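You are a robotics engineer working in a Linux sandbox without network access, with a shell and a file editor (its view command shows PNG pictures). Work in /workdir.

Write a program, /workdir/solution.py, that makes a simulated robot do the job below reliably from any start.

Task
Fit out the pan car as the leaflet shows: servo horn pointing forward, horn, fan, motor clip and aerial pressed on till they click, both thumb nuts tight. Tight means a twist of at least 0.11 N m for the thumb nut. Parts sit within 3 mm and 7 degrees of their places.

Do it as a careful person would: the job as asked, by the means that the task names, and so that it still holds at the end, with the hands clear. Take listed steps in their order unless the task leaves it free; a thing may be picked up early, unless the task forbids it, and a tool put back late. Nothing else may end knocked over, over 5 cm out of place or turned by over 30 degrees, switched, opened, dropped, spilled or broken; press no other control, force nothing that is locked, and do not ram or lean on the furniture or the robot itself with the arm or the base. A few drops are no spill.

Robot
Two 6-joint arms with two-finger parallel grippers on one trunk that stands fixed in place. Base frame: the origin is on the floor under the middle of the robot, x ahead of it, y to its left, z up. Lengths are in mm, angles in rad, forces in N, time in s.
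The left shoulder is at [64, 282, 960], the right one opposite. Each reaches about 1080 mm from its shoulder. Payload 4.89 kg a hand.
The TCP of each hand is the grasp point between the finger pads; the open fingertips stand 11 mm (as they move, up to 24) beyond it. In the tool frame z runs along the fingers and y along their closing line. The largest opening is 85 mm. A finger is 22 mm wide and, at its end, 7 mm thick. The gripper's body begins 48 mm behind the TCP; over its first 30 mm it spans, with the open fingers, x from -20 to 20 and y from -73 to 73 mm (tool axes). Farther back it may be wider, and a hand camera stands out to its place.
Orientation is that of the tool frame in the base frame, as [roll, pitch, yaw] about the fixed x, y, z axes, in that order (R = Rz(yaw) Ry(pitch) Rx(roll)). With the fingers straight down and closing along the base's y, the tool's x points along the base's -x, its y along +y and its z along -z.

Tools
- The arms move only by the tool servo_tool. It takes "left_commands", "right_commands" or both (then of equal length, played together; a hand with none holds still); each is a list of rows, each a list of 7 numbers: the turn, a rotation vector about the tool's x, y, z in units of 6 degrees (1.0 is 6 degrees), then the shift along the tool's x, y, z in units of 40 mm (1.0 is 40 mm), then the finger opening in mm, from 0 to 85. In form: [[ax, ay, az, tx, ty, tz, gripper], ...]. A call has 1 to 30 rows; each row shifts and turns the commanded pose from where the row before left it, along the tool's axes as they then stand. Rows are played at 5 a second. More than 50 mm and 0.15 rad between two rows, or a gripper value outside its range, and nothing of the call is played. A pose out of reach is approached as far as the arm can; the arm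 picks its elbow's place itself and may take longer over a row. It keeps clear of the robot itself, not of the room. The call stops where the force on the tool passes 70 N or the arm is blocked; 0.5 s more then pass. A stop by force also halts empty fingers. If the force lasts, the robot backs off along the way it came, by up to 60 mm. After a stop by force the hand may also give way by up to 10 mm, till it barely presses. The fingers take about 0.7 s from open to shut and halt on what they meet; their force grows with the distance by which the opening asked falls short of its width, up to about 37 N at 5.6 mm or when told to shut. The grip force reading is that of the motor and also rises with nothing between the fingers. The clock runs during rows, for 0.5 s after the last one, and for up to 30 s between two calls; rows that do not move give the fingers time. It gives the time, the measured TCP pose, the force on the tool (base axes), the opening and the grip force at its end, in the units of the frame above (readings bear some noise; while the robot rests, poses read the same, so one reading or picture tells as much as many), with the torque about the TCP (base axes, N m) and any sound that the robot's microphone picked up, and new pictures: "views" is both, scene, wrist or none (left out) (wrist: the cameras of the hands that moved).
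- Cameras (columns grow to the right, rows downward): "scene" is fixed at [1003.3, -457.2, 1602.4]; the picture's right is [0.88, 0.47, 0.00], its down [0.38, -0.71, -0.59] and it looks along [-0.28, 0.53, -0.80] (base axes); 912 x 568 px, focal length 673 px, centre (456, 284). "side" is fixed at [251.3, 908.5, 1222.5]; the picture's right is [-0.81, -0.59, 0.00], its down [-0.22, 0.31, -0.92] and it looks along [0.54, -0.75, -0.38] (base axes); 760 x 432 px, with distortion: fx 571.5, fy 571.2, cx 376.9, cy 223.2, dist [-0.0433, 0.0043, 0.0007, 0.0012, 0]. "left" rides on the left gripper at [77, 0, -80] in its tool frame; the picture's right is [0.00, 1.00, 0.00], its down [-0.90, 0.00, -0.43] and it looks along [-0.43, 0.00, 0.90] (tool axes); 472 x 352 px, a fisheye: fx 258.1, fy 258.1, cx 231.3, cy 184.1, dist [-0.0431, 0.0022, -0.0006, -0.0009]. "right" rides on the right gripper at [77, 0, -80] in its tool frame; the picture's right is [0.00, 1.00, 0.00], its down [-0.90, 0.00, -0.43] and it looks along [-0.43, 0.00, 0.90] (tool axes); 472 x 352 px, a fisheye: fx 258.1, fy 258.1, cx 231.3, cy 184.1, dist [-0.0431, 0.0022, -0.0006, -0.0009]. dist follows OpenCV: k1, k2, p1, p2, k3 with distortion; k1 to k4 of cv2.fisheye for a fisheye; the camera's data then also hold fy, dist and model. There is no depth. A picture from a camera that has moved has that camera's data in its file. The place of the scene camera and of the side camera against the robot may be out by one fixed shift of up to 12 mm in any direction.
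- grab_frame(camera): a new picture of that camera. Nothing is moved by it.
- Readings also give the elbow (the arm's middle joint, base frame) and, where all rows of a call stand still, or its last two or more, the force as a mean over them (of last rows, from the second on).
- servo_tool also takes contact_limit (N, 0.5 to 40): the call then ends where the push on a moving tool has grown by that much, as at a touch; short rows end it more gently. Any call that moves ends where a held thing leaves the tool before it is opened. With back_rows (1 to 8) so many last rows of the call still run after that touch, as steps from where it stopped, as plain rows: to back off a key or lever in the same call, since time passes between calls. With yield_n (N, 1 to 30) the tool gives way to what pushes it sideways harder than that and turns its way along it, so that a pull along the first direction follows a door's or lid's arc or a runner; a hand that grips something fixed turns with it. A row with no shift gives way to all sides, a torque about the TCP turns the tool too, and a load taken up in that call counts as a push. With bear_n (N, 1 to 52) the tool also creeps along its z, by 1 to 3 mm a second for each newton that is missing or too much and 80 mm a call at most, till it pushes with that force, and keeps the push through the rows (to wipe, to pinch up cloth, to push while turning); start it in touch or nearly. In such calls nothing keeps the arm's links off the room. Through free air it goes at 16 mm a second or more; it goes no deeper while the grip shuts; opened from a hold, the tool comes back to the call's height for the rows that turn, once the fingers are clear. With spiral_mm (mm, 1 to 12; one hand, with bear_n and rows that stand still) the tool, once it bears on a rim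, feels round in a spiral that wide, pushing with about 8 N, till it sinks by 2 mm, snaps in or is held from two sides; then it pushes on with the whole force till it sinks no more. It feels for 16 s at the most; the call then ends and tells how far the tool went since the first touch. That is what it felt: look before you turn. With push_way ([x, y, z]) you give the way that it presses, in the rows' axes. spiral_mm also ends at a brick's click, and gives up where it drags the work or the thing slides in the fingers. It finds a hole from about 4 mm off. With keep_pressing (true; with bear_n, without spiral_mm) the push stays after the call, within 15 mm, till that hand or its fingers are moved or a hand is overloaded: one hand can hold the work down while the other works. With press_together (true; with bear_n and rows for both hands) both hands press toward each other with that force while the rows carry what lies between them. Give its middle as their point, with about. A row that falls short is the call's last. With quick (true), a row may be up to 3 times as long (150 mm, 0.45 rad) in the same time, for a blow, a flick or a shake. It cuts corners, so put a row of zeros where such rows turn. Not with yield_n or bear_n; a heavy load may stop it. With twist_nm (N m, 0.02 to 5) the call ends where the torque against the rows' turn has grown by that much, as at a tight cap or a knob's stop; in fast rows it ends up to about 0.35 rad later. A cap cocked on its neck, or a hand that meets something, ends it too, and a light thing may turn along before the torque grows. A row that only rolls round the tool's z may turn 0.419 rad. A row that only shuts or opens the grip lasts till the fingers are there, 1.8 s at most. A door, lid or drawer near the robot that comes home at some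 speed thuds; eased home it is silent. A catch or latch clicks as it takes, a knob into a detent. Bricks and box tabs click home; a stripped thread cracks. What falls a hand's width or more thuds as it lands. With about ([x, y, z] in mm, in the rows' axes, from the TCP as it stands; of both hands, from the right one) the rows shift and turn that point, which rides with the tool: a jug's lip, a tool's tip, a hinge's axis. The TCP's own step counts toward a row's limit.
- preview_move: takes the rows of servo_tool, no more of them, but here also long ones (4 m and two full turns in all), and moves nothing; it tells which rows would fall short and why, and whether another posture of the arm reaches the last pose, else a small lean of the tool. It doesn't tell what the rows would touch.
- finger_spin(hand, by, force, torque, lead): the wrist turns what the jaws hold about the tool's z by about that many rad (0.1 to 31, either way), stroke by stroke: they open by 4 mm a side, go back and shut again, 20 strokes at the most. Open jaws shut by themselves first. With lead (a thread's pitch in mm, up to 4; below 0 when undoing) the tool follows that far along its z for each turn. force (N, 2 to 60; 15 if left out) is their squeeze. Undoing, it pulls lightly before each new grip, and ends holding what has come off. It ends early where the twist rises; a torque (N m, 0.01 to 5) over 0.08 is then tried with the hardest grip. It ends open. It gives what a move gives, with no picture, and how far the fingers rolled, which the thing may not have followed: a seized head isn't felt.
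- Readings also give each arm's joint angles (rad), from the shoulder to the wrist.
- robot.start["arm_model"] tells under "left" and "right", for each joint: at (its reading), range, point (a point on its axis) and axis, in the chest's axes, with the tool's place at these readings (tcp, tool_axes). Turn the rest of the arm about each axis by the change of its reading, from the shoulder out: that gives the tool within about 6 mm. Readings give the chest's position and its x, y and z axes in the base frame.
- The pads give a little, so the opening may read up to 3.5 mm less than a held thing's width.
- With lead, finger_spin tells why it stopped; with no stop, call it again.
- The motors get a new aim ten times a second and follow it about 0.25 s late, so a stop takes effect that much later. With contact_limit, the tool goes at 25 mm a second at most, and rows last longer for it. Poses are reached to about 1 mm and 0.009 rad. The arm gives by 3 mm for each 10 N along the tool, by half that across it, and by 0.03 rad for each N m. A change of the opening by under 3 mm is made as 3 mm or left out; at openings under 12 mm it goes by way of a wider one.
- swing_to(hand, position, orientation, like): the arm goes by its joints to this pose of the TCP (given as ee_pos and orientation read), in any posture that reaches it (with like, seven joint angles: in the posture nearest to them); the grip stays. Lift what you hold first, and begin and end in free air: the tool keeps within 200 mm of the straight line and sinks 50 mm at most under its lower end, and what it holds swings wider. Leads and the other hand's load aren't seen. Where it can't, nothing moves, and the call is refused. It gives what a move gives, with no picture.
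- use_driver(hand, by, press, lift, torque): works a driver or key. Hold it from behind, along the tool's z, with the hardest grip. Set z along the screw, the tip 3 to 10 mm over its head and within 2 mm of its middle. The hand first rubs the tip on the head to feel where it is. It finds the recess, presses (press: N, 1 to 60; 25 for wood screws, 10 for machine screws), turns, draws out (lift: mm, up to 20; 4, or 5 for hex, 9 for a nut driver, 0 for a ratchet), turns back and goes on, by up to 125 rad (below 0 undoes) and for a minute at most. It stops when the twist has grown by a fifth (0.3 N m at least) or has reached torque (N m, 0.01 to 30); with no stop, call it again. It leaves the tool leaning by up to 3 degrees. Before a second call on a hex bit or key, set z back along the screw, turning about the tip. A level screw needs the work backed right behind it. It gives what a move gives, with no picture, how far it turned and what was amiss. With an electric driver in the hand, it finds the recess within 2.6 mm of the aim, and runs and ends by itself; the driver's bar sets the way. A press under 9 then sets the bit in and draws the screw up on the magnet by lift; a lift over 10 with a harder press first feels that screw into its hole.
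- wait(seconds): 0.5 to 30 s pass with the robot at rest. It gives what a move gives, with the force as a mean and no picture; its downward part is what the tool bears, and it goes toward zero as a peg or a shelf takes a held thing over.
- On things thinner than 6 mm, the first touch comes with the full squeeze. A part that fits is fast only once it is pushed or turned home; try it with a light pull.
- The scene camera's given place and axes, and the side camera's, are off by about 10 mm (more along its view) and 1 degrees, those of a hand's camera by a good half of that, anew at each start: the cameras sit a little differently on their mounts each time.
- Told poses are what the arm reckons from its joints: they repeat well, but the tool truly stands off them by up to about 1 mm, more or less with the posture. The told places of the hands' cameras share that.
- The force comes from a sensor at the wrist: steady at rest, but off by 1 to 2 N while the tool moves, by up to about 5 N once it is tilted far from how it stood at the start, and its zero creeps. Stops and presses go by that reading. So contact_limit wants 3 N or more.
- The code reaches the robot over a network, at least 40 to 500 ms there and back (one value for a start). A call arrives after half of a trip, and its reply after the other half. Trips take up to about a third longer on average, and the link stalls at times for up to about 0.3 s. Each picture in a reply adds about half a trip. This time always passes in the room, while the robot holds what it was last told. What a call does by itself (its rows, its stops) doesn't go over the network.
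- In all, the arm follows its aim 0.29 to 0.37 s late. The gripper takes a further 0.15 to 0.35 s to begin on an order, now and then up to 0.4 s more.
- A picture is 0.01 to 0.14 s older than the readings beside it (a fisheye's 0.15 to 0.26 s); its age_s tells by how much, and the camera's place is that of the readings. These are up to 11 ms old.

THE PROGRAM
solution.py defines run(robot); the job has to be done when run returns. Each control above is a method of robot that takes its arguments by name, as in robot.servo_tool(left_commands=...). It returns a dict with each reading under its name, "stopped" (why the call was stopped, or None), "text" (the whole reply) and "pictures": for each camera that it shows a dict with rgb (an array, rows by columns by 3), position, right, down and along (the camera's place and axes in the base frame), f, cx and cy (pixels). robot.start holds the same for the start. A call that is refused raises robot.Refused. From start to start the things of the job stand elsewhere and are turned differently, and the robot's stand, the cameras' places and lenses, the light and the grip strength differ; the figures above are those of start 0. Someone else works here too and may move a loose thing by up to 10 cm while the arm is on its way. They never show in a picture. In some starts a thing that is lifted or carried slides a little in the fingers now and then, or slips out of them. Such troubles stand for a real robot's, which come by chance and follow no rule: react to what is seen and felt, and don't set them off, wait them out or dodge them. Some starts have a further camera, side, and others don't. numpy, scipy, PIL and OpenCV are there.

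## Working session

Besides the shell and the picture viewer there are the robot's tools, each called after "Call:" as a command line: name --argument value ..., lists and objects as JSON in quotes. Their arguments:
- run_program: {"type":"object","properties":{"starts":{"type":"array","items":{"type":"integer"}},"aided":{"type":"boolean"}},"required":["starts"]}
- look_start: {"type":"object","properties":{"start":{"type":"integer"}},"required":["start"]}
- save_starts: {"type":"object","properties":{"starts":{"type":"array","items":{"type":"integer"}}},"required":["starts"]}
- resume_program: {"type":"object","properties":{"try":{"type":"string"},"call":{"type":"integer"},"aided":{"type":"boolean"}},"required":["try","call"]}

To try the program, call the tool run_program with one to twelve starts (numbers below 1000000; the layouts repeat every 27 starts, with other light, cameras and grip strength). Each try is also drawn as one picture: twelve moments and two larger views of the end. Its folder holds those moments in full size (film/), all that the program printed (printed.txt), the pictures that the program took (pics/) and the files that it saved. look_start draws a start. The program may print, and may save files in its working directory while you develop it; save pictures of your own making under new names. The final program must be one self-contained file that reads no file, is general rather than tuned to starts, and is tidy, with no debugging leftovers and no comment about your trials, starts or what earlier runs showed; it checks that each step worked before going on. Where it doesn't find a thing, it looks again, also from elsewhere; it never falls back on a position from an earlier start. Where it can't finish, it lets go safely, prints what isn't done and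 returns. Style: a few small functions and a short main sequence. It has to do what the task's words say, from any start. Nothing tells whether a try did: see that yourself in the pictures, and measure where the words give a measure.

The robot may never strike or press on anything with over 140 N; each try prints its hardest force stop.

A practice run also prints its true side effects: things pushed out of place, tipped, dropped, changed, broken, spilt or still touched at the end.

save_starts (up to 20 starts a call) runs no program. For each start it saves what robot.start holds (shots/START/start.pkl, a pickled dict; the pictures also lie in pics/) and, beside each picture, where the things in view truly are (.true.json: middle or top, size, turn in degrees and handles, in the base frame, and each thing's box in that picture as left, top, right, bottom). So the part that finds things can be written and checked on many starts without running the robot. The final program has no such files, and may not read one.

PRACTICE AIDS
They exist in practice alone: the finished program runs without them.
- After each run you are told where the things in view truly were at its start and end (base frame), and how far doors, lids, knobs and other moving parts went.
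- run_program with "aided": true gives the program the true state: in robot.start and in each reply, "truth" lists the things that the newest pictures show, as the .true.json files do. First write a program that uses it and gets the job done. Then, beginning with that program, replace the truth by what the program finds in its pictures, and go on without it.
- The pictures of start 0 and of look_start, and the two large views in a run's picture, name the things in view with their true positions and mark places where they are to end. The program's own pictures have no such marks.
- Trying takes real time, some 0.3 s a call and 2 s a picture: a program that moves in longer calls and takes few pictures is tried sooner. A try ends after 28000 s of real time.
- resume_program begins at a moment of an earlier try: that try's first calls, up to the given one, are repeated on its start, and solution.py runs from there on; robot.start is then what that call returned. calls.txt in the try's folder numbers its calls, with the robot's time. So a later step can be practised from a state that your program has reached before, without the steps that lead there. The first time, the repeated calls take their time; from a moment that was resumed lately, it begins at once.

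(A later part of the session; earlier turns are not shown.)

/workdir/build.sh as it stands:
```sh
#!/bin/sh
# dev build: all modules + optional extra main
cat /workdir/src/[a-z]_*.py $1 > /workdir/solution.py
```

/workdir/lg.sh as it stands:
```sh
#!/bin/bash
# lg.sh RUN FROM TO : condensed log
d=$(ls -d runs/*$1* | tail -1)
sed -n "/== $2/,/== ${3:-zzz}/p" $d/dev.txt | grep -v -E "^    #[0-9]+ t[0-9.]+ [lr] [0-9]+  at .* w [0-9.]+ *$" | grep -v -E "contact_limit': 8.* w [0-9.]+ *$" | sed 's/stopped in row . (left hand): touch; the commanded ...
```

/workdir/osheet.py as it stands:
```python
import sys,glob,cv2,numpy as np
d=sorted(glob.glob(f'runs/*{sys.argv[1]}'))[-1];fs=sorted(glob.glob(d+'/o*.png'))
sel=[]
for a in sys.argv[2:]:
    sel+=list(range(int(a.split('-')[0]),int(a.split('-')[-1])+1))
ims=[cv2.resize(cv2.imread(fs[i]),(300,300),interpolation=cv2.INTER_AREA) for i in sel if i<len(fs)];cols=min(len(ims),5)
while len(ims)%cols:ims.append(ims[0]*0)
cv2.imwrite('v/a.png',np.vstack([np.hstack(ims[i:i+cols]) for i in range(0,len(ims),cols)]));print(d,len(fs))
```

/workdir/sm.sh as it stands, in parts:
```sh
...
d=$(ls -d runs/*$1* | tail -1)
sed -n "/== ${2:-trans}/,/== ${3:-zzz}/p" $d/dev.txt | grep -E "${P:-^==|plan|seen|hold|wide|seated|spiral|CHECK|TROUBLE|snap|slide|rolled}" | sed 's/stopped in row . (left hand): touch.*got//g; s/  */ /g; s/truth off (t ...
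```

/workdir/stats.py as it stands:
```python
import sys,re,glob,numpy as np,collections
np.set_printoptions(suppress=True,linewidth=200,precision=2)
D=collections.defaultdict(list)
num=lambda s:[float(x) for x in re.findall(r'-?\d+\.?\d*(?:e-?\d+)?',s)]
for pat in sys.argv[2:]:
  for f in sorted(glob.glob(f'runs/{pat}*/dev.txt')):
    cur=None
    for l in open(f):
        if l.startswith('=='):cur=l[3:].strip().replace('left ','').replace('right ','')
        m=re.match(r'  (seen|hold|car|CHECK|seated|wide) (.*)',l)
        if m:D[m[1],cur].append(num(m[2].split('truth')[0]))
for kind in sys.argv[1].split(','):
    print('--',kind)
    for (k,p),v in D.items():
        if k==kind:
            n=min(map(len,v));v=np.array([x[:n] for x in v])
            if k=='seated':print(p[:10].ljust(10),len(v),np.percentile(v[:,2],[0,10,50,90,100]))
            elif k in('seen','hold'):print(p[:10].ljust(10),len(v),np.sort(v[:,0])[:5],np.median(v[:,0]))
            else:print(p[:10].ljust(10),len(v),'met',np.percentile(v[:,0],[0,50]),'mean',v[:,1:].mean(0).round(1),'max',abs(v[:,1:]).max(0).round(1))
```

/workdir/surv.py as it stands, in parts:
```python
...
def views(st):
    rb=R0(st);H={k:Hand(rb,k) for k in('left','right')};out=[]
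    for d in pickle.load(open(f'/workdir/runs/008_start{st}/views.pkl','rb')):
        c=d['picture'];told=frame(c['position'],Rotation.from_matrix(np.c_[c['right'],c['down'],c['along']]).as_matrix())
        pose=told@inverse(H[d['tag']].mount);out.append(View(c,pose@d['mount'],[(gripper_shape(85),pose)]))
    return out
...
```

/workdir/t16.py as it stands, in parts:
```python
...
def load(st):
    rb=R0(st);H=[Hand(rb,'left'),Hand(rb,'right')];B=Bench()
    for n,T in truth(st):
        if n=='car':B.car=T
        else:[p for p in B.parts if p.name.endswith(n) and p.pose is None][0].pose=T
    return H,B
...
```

```bash
cd /workdir && W=200 ./lg.sh 022_start17 horn | grep -v "^ find [^h]" | head -48
```

```text
== horn
 plan horn 3.77 left tilts 50.0 50.0 grasp [11.83 0. 23.76] to [776.75 531.64 740. ]
 find horn [0.76 0.76] [1. 1.] [749.96 467.43 740. -0. -0. 92.19]
 seen 0.76 [-0.46 -0.91 -0. 0. 0. 0.58] truth off (tool) [ 0.3 -0.4 -0.3]
 hold 0.47 [-0.3 -0.13 -0.36] [-0.1 -0. 0.08] truth off (tool) [0.5 0.8 0. ]
 #51 t144.6 l 2 {'contact_limit': 4} at [782.4 541.9 764. ] err [-0. 0.2 3.1] F [0. 1.5 3.4] w 14.0 STOP 
 plan horn 0.32 left tilts 0.0 0.08 grasp [-0. 0. 26.48] to [895.73 388.02 787.3 ]
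 find horn [0.67 0.67] [1. 1.] [776.75 531.62 740. -0. -0. 60.06]
 seen 0.67 [-0.02 -0.01 -0. -0. 0. 0.06] truth off (tool) [-0. -0. -0.4]
 hold 0.37 [-0.18 -0.09 0. ] [-0. -0. -0.54] truth off (tool) [ 0.2 0. -0.4]
 wide 0.28 [-0.47 0.01 -0.04] [ 0. 2.22 -0. ]
 hold 0.26 [-0.01 0. -0.88] [0. 0.01 0. ] truth off (tool) [0.3 1.8 0.7]
 car 0.33 [-0.89 -0.69 0.8 0.05 -0. 0.33]
 #63 t166.4 l 2 {'contact_limit': 5} at [895.8 387.2 814.7] err [-0.2 0.2 9.9] F [-0.1 0. 1.4] w 14.0 STOP 
 seated [0. 0. 0.9]
 #64 t168.8 l 8 {'bear_n': 18} at [896.6 387.2 813.8] err [ 0.6 0.2 -0.9] F [-0.6 0.2 16.6] w 14.0 
 #66 t172.0 l 8 {'bear_n': 32} at [896.3 387.7 813.2] err [ 0.3 0.7 -0.6] F [-5.1 0.7 31.2] w 14.0 heard: snap
 car 0.32 [-0.5 -0.23 0.99 0.04 0.03 -0.09]
 CHECK horn 0.57 [-0.27 0.8 0.15 -0.2 0.33 12.6 ] 0.49
 TROUBLE horn it does not show in its seat
 car 0.39 [ 1.86 0.98 -1.35 -0.04 -0.08 -0.16]
 CHECK horn 0.58 [-0.87 1.08 1.34 0.11 0.3 11.17] 0.63
 find horn [0. 0.12 0.14 0.14 0. ] [1. 1. 1. 1. 1.] [967.38 245.88 740. -0. -0. -1.47]
 car 0.43 [895.36 316.38 740. 0. -0. 90.02]
 find horn [0.06 0.25 0.22 0.25 0.19 0.08] [1. 1. 1. 1. 1. 1.] [ 972.85 -390.72 740. 0. -0. -87.52]
 find horn [0.25 0.25 0.22 0.25 0.19 0.08] [1. 1. 1. 1. 1. 1.] [ 8. 4. -4. 7. -5. -40.] [ 972.91 -390.75 740. 0. -0. -87.89]
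 plan horn 1.73 right tilts 0.0 0.0 grasp [-0. 0. 26.48] to [764.5 -97. 740. ]
 find horn [0.03 0.24 0.18 0.24 0. 0.24] [1. 1. 1. 1. 1. 1.] [-32. 7. -13. -1. 0. 2.] [1048.11 -365.65 740. 0. -0. -48.57]
 seen 0.24 [-22.31 76.07 -0. -0. 0. 39.32] truth off (tool) [ 773.5 -132. -47.4]
 TROUBLE horn it is not where it was
 find horn [0.02 0.23 0.28 0.27 0.29 0.19] [1. 1. 1. 1. 1. 1.] [-38. -3. 7. 18. 13. -10.] [1003.41 -456.94 740. -0. -0. -33.21]
 car 0.43 [895.31 316.44 739.99 0. -0. 90.02]
 find horn [0.02 0.25 0. 0.07 0.11 0.17] [1. 1. 1. 1. 1. 1.] [-41. 5. 0. -41. -23. -17.] [ 844.99 395.11 740. -0. 0. -110.59]
 TROUBLE horn no grasp reaches it
 find horn [0.13 0.18 0.17 0.15 0.1 0.16] [1. 1. 1. 1. 1. 1.] [-22. -20. -19. -22. -29. -17.] [ 846.03 394.58 740. -0. 0. -110.62]
 car 0.43 [895.15 316.34 739.99 0. -0.01 90.18]
 find horn [0.26 0.12 0. 0.17 0. 0. ] [1. 1. 1. 1. 1. 1.] [ 7. -16. 0. -20. 0. 0.] [ 844.52 394.56 740. -0. 0. -111.03]
 TROUBLE horn no grasp reaches it
 find horn [0.12 0.16 0.19 0.1 0.21 0.18] [1. 1. 1. 1. 1. 1.] [-25. -19. -17. -29. -13. -13.] [ 918.9 499.98 740. 0. 0. -168.84]
 car 0.43 [895.97 315.87 740. 0. -0.01 90.13]
 find horn [0.11 0.09 0. 0.16 0. 0.19] [1. 1. 1. 1. 1. 1.] [-21. -16. 0. -18. 0. -4.] [ 918.28 498.66 740. 0. 0. -159.06]
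 TROUBLE horn no grasp reaches it
 find horn [0.09 0.2 0.17 0.24 0.04 0.02] [1. 1. 1. 1. 1. 1.] [-12. -6. -2. -6. -39. -26.] [945.85 405.68 740. 0. -0. -70.88]
 car 0.43 [895.51 316.63 740. 0. -0. 90.09]
 find horn [0.2 0.12 0.18 0.13 0. 0.18] [1. 1. 1. 1. 1. 1.] [-14. -10. -18. -2. 0. -7.] [943.37 409.86 740. 0. -0. -70.87]
 TROUBLE horn no grasp reaches it
 find horn [0.23 0.17 0.13 0.03 0. 0. ] [1. 1. 1. 1. 1. 1.] [ -7. -12. -29. -40. 0. 0.] [943.2 412.08 740. 0. -0. -71.68]
 car 0.43 [895.39 316.21 740. -0. 0. 90.05]
```

```bash
cd /workdir && grep -E "^    #(5[3-9]|6[0-9]|7[01]) " runs/022_start17/dev.txt | sed 's/stopped in row . (left hand): touch.*got//; s/  */ /g' | cut -c1-140; python3 osheet.py 022_start17 12-21; cp v/a.png v/b.png; ls runs/022_start11/o*.png | wc -l; python3 - <<'EOF'
import pickle
V=pickle.load(open('/workdir/runs/022_start11/views.pkl','rb'))
V=[v for v in V if v['tag']!='survey']
print([(i,v['tag']) for i,v in enumerate(V)][40:70])
EOF
```

```text
 #53 t147.6 l 3 at [782.5 542. 809.2] err [0.1 0.3 0.2] F [-0.4 1.7 1.9] w 22.8 
 #54 t150.4 l 10 at [777. 531.8 811.9] err [0.2 0.2 0.4] F [0.1 0.2 0. ] w 85.2 
 #55 t152.9 l 3 at [776.9 531.7 812.1] err [ 0. -0. 0.5] F [0.1 0.5 0. ] w 24.0 
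 #56 t154.2 l 3 at [776.7 531.6 786.1] err [-0. -0. -0.4] F [ 0.1 -0.1 0.7] w 24.0 
 #57 t155.7 l 2 {'contact_limit': 8} at [776.7 531.7 766.7] err [-0. 0.1 0.2] F [-0.1 0.2 0.5] w 24.0 
 #58 t157.4 l 3 at [776.7 531.7 766.7] err [-0. 0.1 0.2] F [-0.4 0.2 0.6] w 14.0 
 #59 t158.6 l 2 at [776.7 531.7 766.7] err [-0. 0.1 0.2] F [-0.2 0.3 0.5] w 14.0 
 #60 t160.0 l 3 at [776.4 531.5 811.9] err [-0.3 -0.2 0.3] F [ 0.5 0.3 -0.5] w 14.0 
 #61 t163.1 l 12 at [895.9 387.3 837.6] err [ 0.3 -0.6 -0.3] F [0.3 0.4 0.6] w 14.0 
 #62 t164.9 l 3 at [895.7 387.6 828. ] err [-0.3 0.6 0.2] F [0.2 0.4 0.5] w 14.0 
 #63 t166.4 l 2 {'contact_limit': 5} at [895.8 387.2 814.7] err [-0.2 0.2 9.9] F [-0.1 0. 1.4] w 14.0 STOP 
 #64 t168.8 l 8 {'bear_n': 18} at [896.6 387.2 813.8] err [ 0.6 0.2 -0.9] F [-0.6 0.2 16.6] w 14.0 
 #65 t169.7 l 1 at [896. 387.1 814.8] err [0. 0.1 1. ] F [0.5 0.9 3.6] w 14.0 
 #66 t172.0 l 8 {'bear_n': 32} at [896.3 387.7 813.2] err [ 0.3 0.7 -0.6] F [-5.1 0.7 31.2] w 14.0 heard: snap
 #67 t172.9 l 1 at [896. 388. 813.6] err [0. 1. 0.4] F [1. 1.5 3.3] w 14.0 
 #68 t174.4 l 3 at [895.4 387.1 811.6] err [-0.6 0.1 -1.6] F [0.4 0. 0.3] w 17.6 
 #69 t175.5 l 2 at [895.4 387.3 824.1] err [-0.6 0.3 -1.1] F [ 0.1 0.1 -0.5] w 17.6 
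 #70 t176.7 l 2 at [895.1 387. 838.4] err [-0.9 0. -1.8] F [ 0.2 0.4 -0.4] w 17.6 
 #71 t178.2 l 4 at [895.3 386.9 859.3] err [-0.7 -0.1 -0.9] F [ 0.2 -0.2 -0.2] w 85.2 
runs/022_start17 30
69
[(40, 'hold'), (41, 'seen'), (42, 'hold'), (43, 'hold'), (44, 'car'), (45, 'car'), (46, 'check'), (47, 'seen'), (48, 'hold'), (49, 'seen'), (50, 'hold'), (51, 'hold'), (52, 'car'), (53, 'car'), (54, 'check'), (55, 'again'), (56, 'car'), (57, 'check'), (58, 'again'), (59, 'car'), (60, 'check'), (61, 'again'), (62, 'car'), (63, 'check'), (64, 'again'), (65, 'car'), (66, 'check'), (67, 'again'), (68, 'again')]
```

View /workdir/v/b.png

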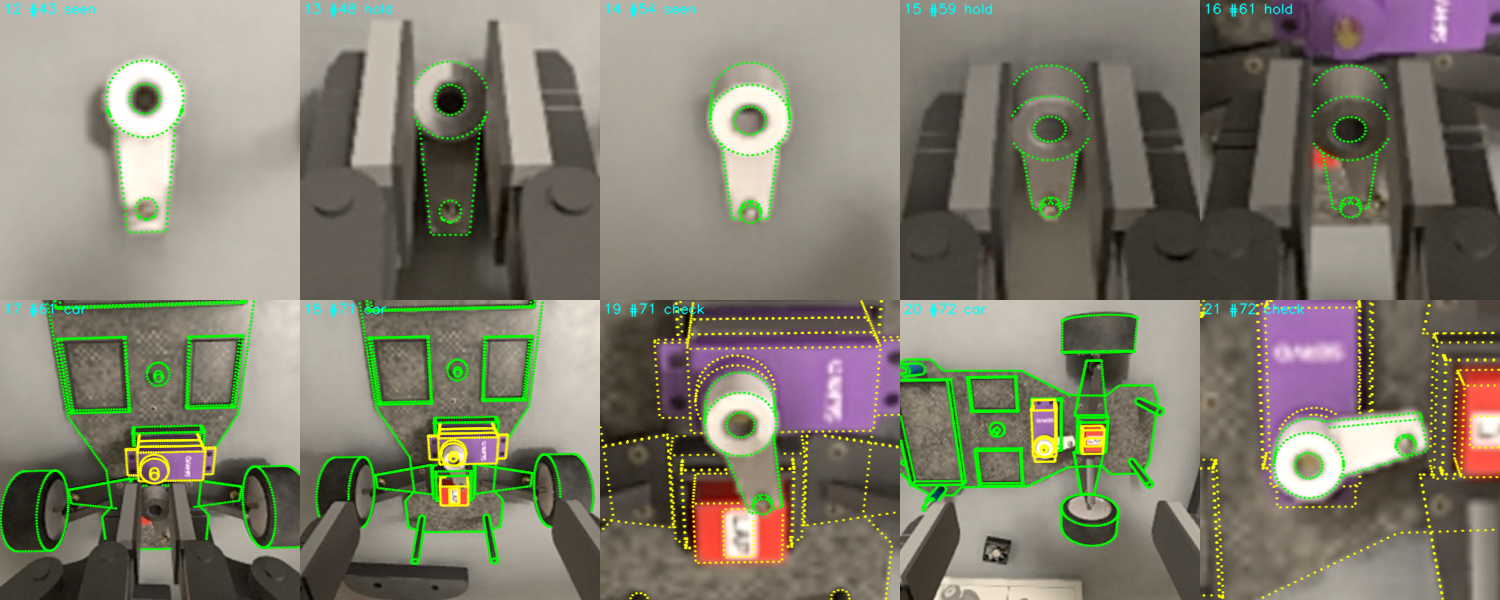

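```bash
cd /workdir && python3 osheet.py 022_start11 46-55; python3 stats.py wide 022 021 018; grep -h -A1 "  wide" runs/02[12]_*/dev.txt | grep hold | sed 's/.*truth off (tool)//' | tr -d '[]' | awk 'NF==3 && ($1>2||$1<-2||$2>1.5||$2<-1.5||$3>2||$3<-2)' | head -30
```

```text
runs/022_start11 69
-- wide
transponde 17 met [0.55 0.67] mean [ 0.5 -0.  -0.1 -0.   2.2  0. ] max [1.2 0.  1.  0.  3.6 0.1]
servo      17 met [0.28 0.37] mean [ 0.2 -0.   0.3 -0.   0.3 -0.1] max [0.7 0.1 5.1 0.1 2.1 0.3]
horn       17 met [0.23 0.32] mean [ 0.1  0.  -0.3 -0.  -0.   0. ] max [1.6 0.1 2.8 0.  6.6 0.2]
speed cont 13 met [0.29 0.35] mean [-0.2  0.   0.8 -0.   0.9  0. ] max [1.1 0.1 3.1 0.  6.4 0.3]
receiver   13 met [0.64 0.71] mean [ 0.2 -0.   0.2  0.   1.1 -0. ] max [0.9 0.  1.5 0.  1.7 0.1]
fan        13 met [0.29 0.36] mean [-0.5 -0.   0.7 -0.  -0.8  0. ] max [3.3 0.  3.4 0.  2.5 0.2]
motor      13 met [0.4  0.49] mean [ 0.2 -0.  -0.4  0.  -0.4 -0. ] max [1.1 0.2 1.9 0.  1.  0.4]
motor clip 13 met [0.4 0.5] mean [ 0.3 -0.   0.3  0.   2.5  0. ] max [1.5 0.1 1.  0.1 9.6 0.1]
battery    12 met [0.49 0.57] mean [ 0.1  0.  -0.1 -0.   0.8 -0. ] max [1.1 0.1 1.4 0.  1.1 0.2]
strap      12 met [0.35 0.44] mean [-0.4  0.   0.3 -0.   0.5 -0. ] max [1.8 0.1 1.9 0.  2.2 0.2]
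thumb nut  24 met [0.51 0.58] mean [-0.8 -0.   0.6 -0.  -1.5  0. ] max [1.6 0.  1.4 0.  2.5 0. ]
foam bumpe 12 met [0.18 0.33] mean [-1.2 -0.   3.  -0.  -2.   0. ] max [4.9 0.2 9.7 0.1 8.2 0.3]
brace      10 met [0.49 0.53] mean [-0.2 -0.   0.3 -0.  -0.1 -0. ] max [0.9 0.1 1.  0.  0.4 0.1]
aerial     10 met [0.52 0.56] mean [ 0.1 -0.   0.4 -0.   1.   0. ] max [0.7 0.1 1.3 0.1 3.5 0. ]
 -0.1 -2.1 -0.3
 -1.3 -1.8 -0.2
 -0.2 -1.8  0.4
 0.3 1.8 0.7
```

View /workdir/v/a.png

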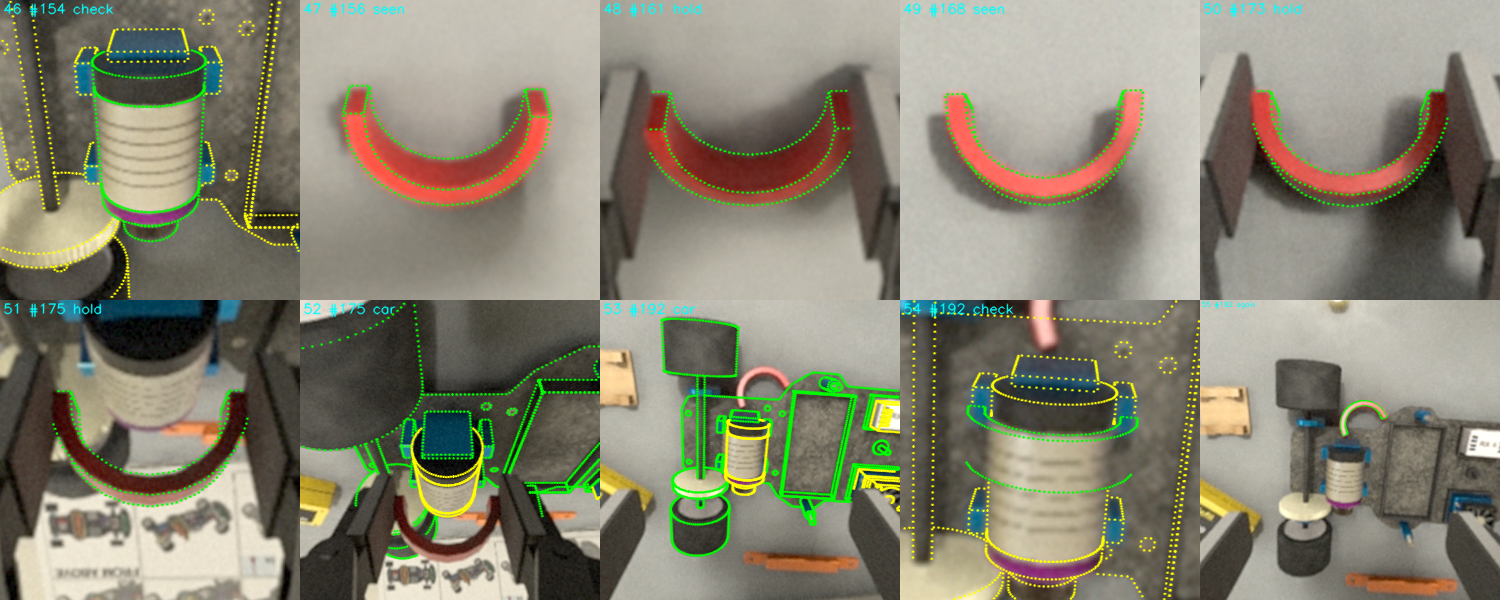

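```bash
cd /workdir && cat > m4.py <<'EOF'

def run(robot):
    ims=[]
    def go(rows):
        r=robot.servo_tool(left_commands=rows,views='both')
        ims.append(np.hstack([r['pictures']['left']['rgb']]))
        print(r['t'],r['left_ee_pos'],r['left_force'],r['left_gripper_width'])
        return r
    r=robot.start
    R=Rotation.from_euler('xyz',r['left_orientation']).as_matrix();up=R[2,:]
    go([[0,0,0,0,0,0,0]]*2)
    go([[0,0,0,0,0,0,50.6]]*3)
    for d in (4,4,4,15,30):
        go([[0,0,0,*(up*d/40).tolist(),50.6],[0,0,0,0,0,0,50.6]])
    go([[0,0,0,0,0,0,85]]*3)
    cv2.imwrite('seq.png',np.vstack([np.hstack(ims[:4]),np.hstack(ims[4:])])[:,:,::-1])
EOF
./build.sh m4.py; sed -n 176,179p runs/022_start11/calls.txt
```

```text
176 423.3 s servo_tool
177 425.1 s servo_tool
178 426.9 s servo_tool
179 428.0 s servo_tool
```

Call:
resume_program --try "runs/022_start11" --call 177

```text
start 11: the program ran to its end; ended at 437 s after 8 calls; force stops 0; side effects: none; picture: runs/023_start11/film.png
truly, at the start (base frame, mm): pan car chassis middle [853.0, 269.0, 769.0], turned -94.0 degrees; steering servo middle [738.0, 608.0, 761.0], turned -116.0 degrees; radio receiver middle [692.0, 381.0, 748.0], turned 163.0 degrees; speed controller middle [690.0, 82.0, 752.0], turned -9.0 degrees; lap transponder middle [682.0, 251.0, 747.0], turned -79.0 degrees; short race battery middle [896.0, 9.0, 752.0], turned -36.0 degrees; battery strap middle [995.0, 225.0, 745.0], turned -4.0 degrees; foam bumper middle [897.0, 513.0, 749.0], turned -86.0 degrees; bumper brace middle [666.0, 480.0, 744.0], turned 172.0 degrees; brushless motor middle [840.0, -231.0, 758.0], turned 61.0 degrees; servo horn middle [849.0, 590.0, 745.0], turned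 -150.0 degrees; cooling fan middle [807.0, -71.0, 745.0], turned 6.0 degrees; motor clip middle [767.0, -145.0, 747.0], turned 126.0 degrees; aerial mast middle [684.0, 556.0, 782.0], turned -79.0 degrees; thumb nut middle [662.0, -56.0, 746.0], turned 174.0 degrees; thumb nut middle [681.0, 152.0, 746.0], turned 139.0 degrees
truly, at the end (base frame, mm): pan car chassis middle [851.0, 267.0, 769.0], turned -94.0 degrees; steering servo middle [847.0, 339.0, 770.0], turned -94.0 degrees; radio receiver middle [815.0, 293.0, 757.0], turned 85.0 degrees; speed controller middle [888.0, 287.0, 761.0], turned 86.0 degrees; lap transponder middle [860.0, 380.0, 767.0], turned -94.0 degrees; short race battery middle [896.0, 9.0, 752.0], turned -36.0 degrees; battery strap middle [995.0, 225.0, 745.0], turned -4.0 degrees; foam bumper middle [897.0, 513.0, 749.0], turned -86.0 degrees; bumper brace middle [666.0, 480.0, 744.0], turned 172.0 degrees; brushless motor middle [850.0, 158.0, 769.0], turned -94.0 degrees; servo horn middle [858.0, 346.0, 792.0], turned -97.0 degrees; cooling fan middle [888.0, 287.0, 774.0], turned -5.0 degrees; motor clip middle [825.0, 160.0, 781.0], turned 85.0 degrees; aerial mast middle [684.0, 556.0, 782.0], turned -79.0 degrees; thumb nut middle [662.0, -56.0, 746.0], turned 174.0 degrees; thumb nut middle [681.0, 152.0, 746.0], turned 139.0 degrees
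426.2 [811.7, 164.4, 786.5] [-0.7, 0.2, 0.0] 46.4
428.0 [810.7, 163.3, 786.2] [-1.7, -3.2, -0.3] 51.1
429.3 [811.9, 163.9, 790.6] [-1.0, 0.4, -0.8] 50.7
430.7 [811.7, 163.6, 794.6] [-1.6, 0.8, -0.6] 50.7
432.0 [811.7, 163.8, 798.5] [-1.2, 1.0, -0.9] 50.7
433.4 [811.6, 163.8, 813.6] [-1.5, 0.8, -1.2] 50.7
434.7 [811.5, 163.6, 843.7] [-1.2, 0.3, -0.8] 50.7
436.9 [811.6, 163.6, 843.7] [-1.5, 0.6, -0.8] 85.1
```

View /workdir/runs/023_start11/seq.png

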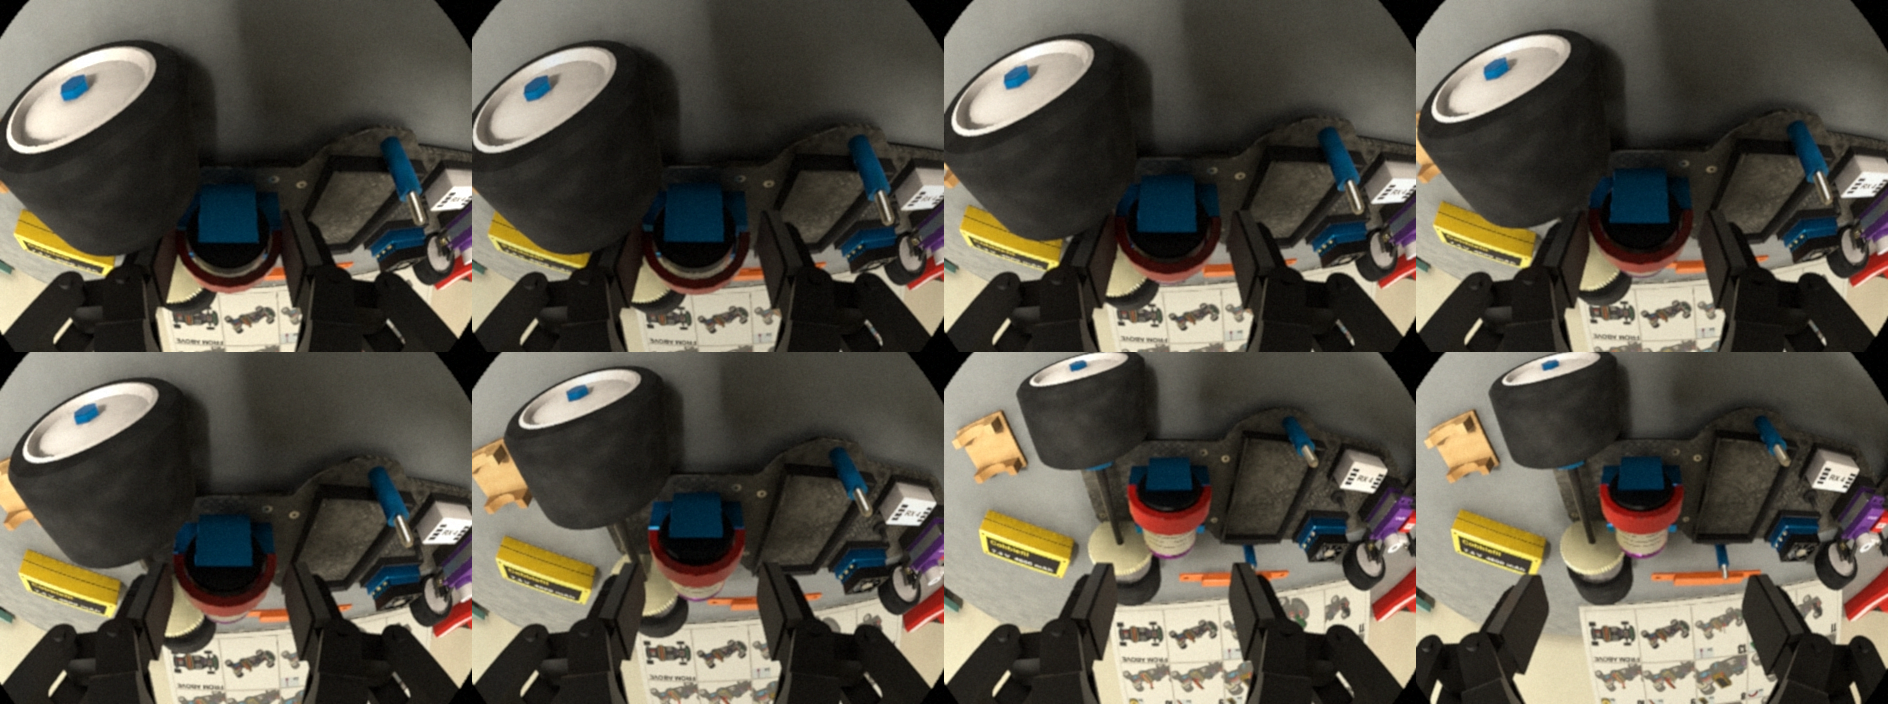

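```bash
cd /workdir && grep -h "plan motor clip" runs/022_start11/dev.txt | head -3; for d in runs/02[12]_*; do grep -A14 "== motor clip" $d/dev.txt >/dev/null; sed -n '/== motor clip/,/== battery/p' $d/dev.txt | grep -E "plan|seated|contact_limit': 5|CHECK" | tail -4 | sed 's/stopped in row.*//; s/  */ /g' | cut -c1-110 | tr '\n' '|' | sed 's/plan motor clip//; s/{.contact_limit.: 5}//g; s/ #[0-9]* t[0-9.]* l [0-9]//g; s/at \[[^]]*\]//g; s/F \[[^]]*\]//g'; echo; done | cut -c1-260
```

```text
  plan motor clip 3.62 right tilts 0.0 0.0 grasp [ -0.   -17.68   2.  ] to [ 741.73 -160.87  746.8 ]
  plan motor clip 2.34 left tilts 60.0 29.83 grasp [ -0.   -15.53  16.91] to [826.93 162.64 773.39]
   err [0.4 0.2 9.5]  w 46.4 STOP | seated [0. 0. 3.51]|   err [0.6 0.1 4.9]  w 0.0 STOP | CHECK motor clip 0.6 [-0.22 0.15 0.04 0.09 0.06 -0.04] 0.79|

   err [0.2 0.7 8.3]  w 46.4 STOP | seated [0. 0. 2.27]|   err [0.2 0.2 5. ]  w 0.0 STOP | CHECK motor clip 0.61 [-0.05 0.29 -0.09 -0.02 -0.01 -2.61] 0.79|
   err [ 0.5 -0.2 8.7]  w 46.4 STOP | seated [0. 0. 2.7]|   err [ 0.4 -0.6 5.2]  w 0.0 STOP | CHECK motor clip 0.58 [-0.05 0.14 -0.06 -0.2 -0.03 -3.99] 0.8|


   err [0.1 0.2 7.1]  w 46.4 STOP | seated [0. 0. 1.06]|   err [-0.1 0.1 4.3]  w 0.0 STOP | CHECK motor clip 0.58 [-0.17 0.12 0.02 -0.09 -0.01 -1.69] 0.8|
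   err [0.4 0.4 7. ]  w 46.5 STOP | seated [0. 0. 1.]|   err [ 0.4 -0.2 4.4]  w 0.0 STOP | CHECK motor clip 0.59 [-0.07 0.3 -0.13 0.07 0.02 -4.34] 0.79|
 CHECK motor clip 0.25 [ 0.2 -2.71 -6.16 0.31 -0.07 0.36] -0.03| CHECK motor clip 0.21 [ 0.6 -2.52 -5.76 0.16 0.06 -0.29] -0.03| hand, start, step = plan_nudge(hands, bench, part)| File "solution.py", line 1056, in plan_nudge|
   err [-0.4 -0.4 11.2]  w 46.4 STO| seated [0. 0. 2.19]|   err [ 0.3 -0.2 4.4]  w 0.0 STOP | CHECK motor clip 0.6 [ 0.02 0.15 -0.06 -0.1 -0.05 -0.59] 0.8|
   err [ 0.3 -0.1 11.2]  w 46.4 STOP| seated [0. 0. 2.17]|   err [ 0.5 -0.2 4.7]  w 0.0 STOP | CHECK motor clip 0.59 [-0.02 0.2 0.09 -0.09 -0.07 1.22] 0.8|
   err [ 0.6 0.6 10.3]  w 46.4 STOP | seated [0. 0. 1.29]|   err [ 0.4 -0.1 4.6]  w 0.0 STOP | CHECK motor clip 0.57 [-0.2 0.28 -0.15 -0.21 0.02 -1.96] 0.8|

   err [ 0.5 0.4 11.4]  w 46.5 STOP | seated [0. 0. 2.41]|   err [ 0.2 -0.2 4.7]  w 0.0 STOP | CHECK motor clip 0.57 [ 0. 0.38 -0.04 -0.23 -0.02 -0.03] 0.79|
```

```bash
cd /workdir && cat > m4.py <<'EOF'

def run(robot):
    ims=[]
    def go(rows,**o):
        r=robot.servo_tool(left_commands=rows,views='wrist',**o)
        ims.append(np.hstack([r['pictures']['left']['rgb']]))
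        print(r['t'],r['left_ee_pos'],r['left_force'],r['left_gripper_width'],'snap' in r['text'])
        return r
    r=robot.start
    R=Rotation.from_euler('xyz',r['left_orientation']).as_matrix();up=R[2,:]
    go([[0,0,0,0,0,0,0]]*2)
    for f in (12,20,30,45):
        r=go([[0,0,0,0,0,0,0]]*8,bear_n=f,push_way=(-up).tolist())
        go([[0,0,0,*(up*f*0.43/40).tolist(),0]]);ims.pop()
        if 'snap' in r['text']:break
    go([[0,0,0,0,0,0,50.6]]*3)
    go([[0,0,0,*(up*40/40).tolist(),50.6],[0,0,0,0,0,0,50.6]])
    while len(ims)<8:ims.append(ims[0]*0)
    cv2.imwrite('seq.png',np.vstack([np.hstack(ims[:4]),np.hstack(ims[4:])])[:,:,::-1])
EOF
./build.sh m4.py; for s in 8 13; do grep "TROUBLE" -B4 -A6 runs/022_start$s/dev.txt | sed 's/  */ /g' | cut -c1-170; done
```

```text
 #313 t964.2 l 3 at [881.5 375.3 832.9] err [ 0.2 0.1 -0.3] F [0.1 0.5 0.4] w 23.5 
 #314 t965.6 l 3 {'contact_limit': 5} at [881.2 375.3 824.3] err [-0.1 0.1 58.1] F [-0.6 0.7 1.3] w 23.5 STOP stopped in row 2 (left hand): touch; the commanded pose now 
 seated [ 0. 0. 49.06]
 #315 t973.4 l 8 {'bear_n': 8, 'spiral_mm': 3} at [879.6 373.3 800. ] err [ -1.7 -1.9 -24.3] F [-0.7 0.8 0.9] w 0.0 STOP the left tool went since the first touch: [-1.8, 
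 TROUBLE foam bumper it slipped from the fingers
 #316 t974.7 l 3 at [879.6 373.2 849.4] err [ 0. -0.1 -0.6] F [-0.1 0.2 0.6] w 0.0 
 #317 t976.4 l 5 at [878.9 373.6 899.3] err [-0.4 0.4 -0.7] F [-0.8 0.7 -0.8] w 85.1 
 car 0.37 [-0.22 0.27 0.22 -0.07 -0.09 0.07]
 CHECK foam bumper 0.35 [-0.43 0.66 1.56 -0.47 -0.01 0.17] 0.14
 #318 t978.7 l 5 at [879.2 373.3 934.4] err [ 0.1 -0. -0.3] F [-0.4 -0.1 0.4] w 85.1 
 car 0.38 [ 0.53 0.48 -0.31 -0.04 -0.08 0.02]
 #175 t420.4 l 2 at [1003.8 -8.5 764. ] err [0.6 0.2 0.4] F [-3.9 -0.3 1.8] w 47.2 
 hold 0.43 [-0.02 0.06 0.02] [0.11 0. 0.13] truth off (tool) [ 1.1 -0.2 -1.6]
 #176 t421.9 l 3 at [1003.7 -8.1 808.3] err [ 0.2 0.5 -0.5] F [-1.8 -0.5 -1.7] w 44.4 
 #177 t422.7 l 11 at [1001.2 -8.8 807.5] err [277.9 55.5 25.7] F [-1.8 0.2 -1.2] w 4.8 STOP stopped in row 1 (left hand): the held thing left the tool; the commanded pose
 TROUBLE battery stopped in row 1 (left hand): the held thing left the tool; the commanded pose is now the measured one
 #178 t424.0 l 3 at [1001.4 -8.9 850.1] err [ 0.2 -0.1 0.1] F [-1.7 -0.3 -1.8] w 0.0 
 #179 t425.4 l 3 at [1001.4 -8.9 894.8] err [ 0.2 -0.1 -0.2] F [-1.8 -0.4 -1.7] w 0.0 
 #180 t428.2 l 10 at [863.3 56. 900.2] err [-0.2 0.2 0.2] F [-0.5 0.4 -0.1] w 85.2 
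 find battery [0.61] [1.] [119.] [1009.75 -6.94 740. 0. 0. 88.47]
 plan battery 2.61 left tilts 40.0 40.0 grasp [-0. -5.58 23.65] to [728. -67. 740.]
 #181 t433.4 l 10 at [1003.8 -6.3 809.1] err [-0.4 0.5 0.5] F [-2.2 -0.5 -1. ] w 85.2 
--
 #322 t1029.6 l 2 at [762.3 552.3 781.5] err [ 0.3 -0.4 1.1] F [-0.6 0.1 2.2] w 3.2 
 hold 0.35 [ 0.15 -0.04 0. ] [ 0. 0. -0.] truth off (tool) [ 0. -0.6 0.5]
 #323 t1031.0 l 3 at [762.6 552.1 824.6] err [ 0.5 -0.4 -1.2] F [-1. 0.9 -0.9] w 3.2 
 #324 t1033.2 l 16 at [823.9 400.7 851.2] err [-48. 116.9 29.1] F [-0.5 0.8 -0.8] w 0.0 STOP stopped in row 8 (left hand): the held thing left the tool; the commanded pos
 TROUBLE aerial it slipped from the fingers
 #325 t1034.9 l 4 at [824. 401. 940.9] err [ 0.1 0.3 -0.3] F [-0.4 0.2 -1.2] w 0.0 
 #326 t1037.0 l 7 at [824. 401. 925.3] err [0.3 0.2 0.3] F [-0.6 0.1 -0.3] w 85.2 
 find aerial [0.55 0.15 0.25 0.24 0.11] [ 1. -0. -0. -0. -0.] [ 36. -10. -13. -17. -27.] [771.81 526.63 740. -0. -0. 11.88]
 plan aerial 0.16 left tilts 0.0 0.23 grasp [ 0. 0. 40.38] to [871.72 284.09 752.23]
 #327 t1041.2 l 9 at [772. 527.1 855.4] err [0.2 0.5 0. ] F [-0.2 0.2 -1.2] w 85.2 
 find aerial [0.57 0.57 0.36 0.19 0.2 ] [ 1. 1. -0. -0. -0.] [ 38. 38. 2. -27. -25.] [773.25 526.76 740. 0. -0. 11.93]
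```

Call:
resume_program --try "runs/022_start11" --call 177

```text
start 11: the program ran to its end; ended at 444 s after 11 calls; force stops 0; side effects: none; picture: runs/024_start11/film.png
truly, at the start (base frame, mm): pan car chassis middle [853.0, 269.0, 769.0], turned -94.0 degrees; steering servo middle [738.0, 608.0, 761.0], turned -116.0 degrees; radio receiver middle [692.0, 381.0, 748.0], turned 163.0 degrees; speed controller middle [690.0, 82.0, 752.0], turned -9.0 degrees; lap transponder middle [682.0, 251.0, 747.0], turned -79.0 degrees; short race battery middle [896.0, 9.0, 752.0], turned -36.0 degrees; battery strap middle [995.0, 225.0, 745.0], turned -4.0 degrees; foam bumper middle [897.0, 513.0, 749.0], turned -86.0 degrees; bumper brace middle [666.0, 480.0, 744.0], turned 172.0 degrees; brushless motor middle [840.0, -231.0, 758.0], turned 61.0 degrees; servo horn middle [849.0, 590.0, 745.0], turned -150.0 degrees; cooling fan middle [807.0, -71.0, 745.0], turned 6.0 degrees; motor clip middle [767.0, -145.0, 747.0], turned 126.0 degrees; aerial mast middle [684.0, 556.0, 782.0], turned -79.0 degrees; thumb nut middle [662.0, -56.0, 746.0], turned 174.0 degrees; thumb nut middle [681.0, 152.0, 746.0], turned 139.0 degrees
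truly, at the end (base frame, mm): pan car chassis middle [849.0, 267.0, 769.0], turned -92.0 degrees; steering servo middle [842.0, 339.0, 770.0], turned -92.0 degrees; radio receiver middle [811.0, 293.0, 757.0], turned 87.0 degrees; speed controller middle [884.0, 290.0, 761.0], turned 88.0 degrees; lap transponder middle [853.0, 381.0, 767.0], turned -92.0 degrees; short race battery middle [896.0, 9.0, 752.0], turned -36.0 degrees; battery strap middle [995.0, 225.0, 745.0], turned -4.0 degrees; foam bumper middle [897.0, 513.0, 749.0], turned -86.0 degrees; bumper brace middle [666.0, 480.0, 744.0], turned 172.0 degrees; brushless motor middle [850.0, 159.0, 769.0], turned -92.0 degrees; servo horn middle [853.0, 347.0, 792.0], turned -95.0 degrees; cooling fan middle [884.0, 290.0, 774.0], turned -3.0 degrees; motor clip middle [825.0, 160.0, 781.0], turned 87.0 degrees; aerial mast middle [684.0, 556.0, 782.0], turned -79.0 degrees; thumb nut middle [662.0, -56.0, 746.0], turned 174.0 degrees; thumb nut middle [681.0, 152.0, 746.0], turned 139.0 degrees
426.2 [811.7, 164.4, 786.5] [-0.7, 0.2, 0.0] 46.4 False
428.7 [811.5, 164.6, 786.1] [-1.4, 2.5, 11.1] 46.4 False
429.8 [811.7, 164.4, 786.5] [0.5, 1.2, 3.1] 46.4 False
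432.2 [811.7, 164.4, 785.7] [-2.1, 4.4, 19.6] 46.4 False
433.3 [811.8, 164.3, 786.0] [0.1, 2.7, 5.7] 46.4 False
435.8 [811.7, 164.5, 785.4] [-5.4, 6.1, 29.8] 46.4 False
436.8 [812.0, 164.3, 785.8] [-0.2, 2.8, 7.3] 46.4 False
439.3 [811.8, 164.8, 785.1] [-7.9, 8.1, 44.0] 46.4 False
440.3 [812.0, 164.6, 785.5] [-0.7, 4.9, 10.9] 46.4 False
442.8 [812.2, 164.1, 784.7] [-1.7, -1.4, -2.8] 50.7 False
444.1 [811.6, 163.5, 819.1] [-1.0, 1.0, -0.6] 50.7 False
```

```bash
cd /workdir && cat > m4.py <<'EOF'

def run(robot):
    ims=[]
    def go(rows,**o):
        r=robot.servo_tool(left_commands=rows,views='wrist',**o)
        ims.append(np.hstack([r['pictures']['left']['rgb']]))
        print(r['t'],r['left_ee_pos'],r['left_force'],r['left_gripper_width'],'snap' in r['text'])
        return r
    r=robot.start
    R=Rotation.from_euler('xyz',r['left_orientation']).as_matrix();up=R[2,:]
    go([[0,0,0,0,0,0,50.6]]*1)
    go([[0,0,0,*(up*s*45/40).tolist(),50.6] for s in (.2,.6,.2)])
    go([[0,0,0,0,0,0,50.6]]*3)
    cv2.imwrite('seq.png',np.hstack(ims)[:,:,::-1])
EOF
./build.sh m4.py
```

```text
(no output)
```

Call:
resume_program --try "runs/022_start11" --call 179

```text
start 11: the program ran to its end; ended at 432 s after 3 calls; force stops 0; side effects: none; picture: runs/025_start11/film.png
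truly, at the start (base frame, mm): pan car chassis middle [853.0, 269.0, 769.0], turned -94.0 degrees; steering servo middle [738.0, 608.0, 761.0], turned -116.0 degrees; radio receiver middle [692.0, 381.0, 748.0], turned 163.0 degrees; speed controller middle [690.0, 82.0, 752.0], turned -9.0 degrees; lap transponder middle [682.0, 251.0, 747.0], turned -79.0 degrees; short race battery middle [896.0, 9.0, 752.0], turned -36.0 degrees; battery strap middle [995.0, 225.0, 745.0], turned -4.0 degrees; foam bumper middle [897.0, 513.0, 749.0], turned -86.0 degrees; bumper brace middle [666.0, 480.0, 744.0], turned 172.0 degrees; brushless motor middle [840.0, -231.0, 758.0], turned 61.0 degrees; servo horn middle [849.0, 590.0, 745.0], turned -150.0 degrees; cooling fan middle [807.0, -71.0, 745.0], turned 6.0 degrees; motor clip middle [767.0, -145.0, 747.0], turned 126.0 degrees; aerial mast middle [684.0, 556.0, 782.0], turned -79.0 degrees; thumb nut middle [662.0, -56.0, 746.0], turned 174.0 degrees; thumb nut middle [681.0, 152.0, 746.0], turned 139.0 degrees
truly, at the end (base frame, mm): pan car chassis middle [851.0, 266.0, 769.0], turned -94.0 degrees; steering servo middle [847.0, 338.0, 770.0], turned -94.0 degrees; radio receiver middle [815.0, 292.0, 757.0], turned 85.0 degrees; speed controller middle [887.0, 287.0, 761.0], turned 86.0 degrees; lap transponder middle [860.0, 380.0, 767.0], turned -94.0 degrees; short race battery middle [896.0, 9.0, 752.0], turned -36.0 degrees; battery strap middle [995.0, 225.0, 745.0], turned -4.0 degrees; foam bumper middle [897.0, 513.0, 749.0], turned -86.0 degrees; bumper brace middle [666.0, 480.0, 744.0], turned 172.0 degrees; brushless motor middle [849.0, 157.0, 769.0], turned -94.0 degrees; servo horn middle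 [858.0, 346.0, 792.0], turned -97.0 degrees; cooling fan middle [887.0, 287.0, 774.0], turned -5.0 degrees; motor clip middle [790.0, 172.0, 751.0], turned 114.0 degrees; aerial mast middle [684.0, 556.0, 782.0], turned -79.0 degrees; thumb nut middle [662.0, -56.0, 746.0], turned 174.0 degrees; thumb nut middle [681.0, 152.0, 746.0], turned 139.0 degrees
429.0 [811.6, 164.0, 798.4] [-0.5, -0.6, -1.1] 50.7 False
430.5 [811.3, 164.2, 843.0] [-0.8, 0.6, -1.6] 50.7 False
432.0 [811.4, 164.1, 843.0] [-0.6, 0.4, -1.4] 50.7 False
```

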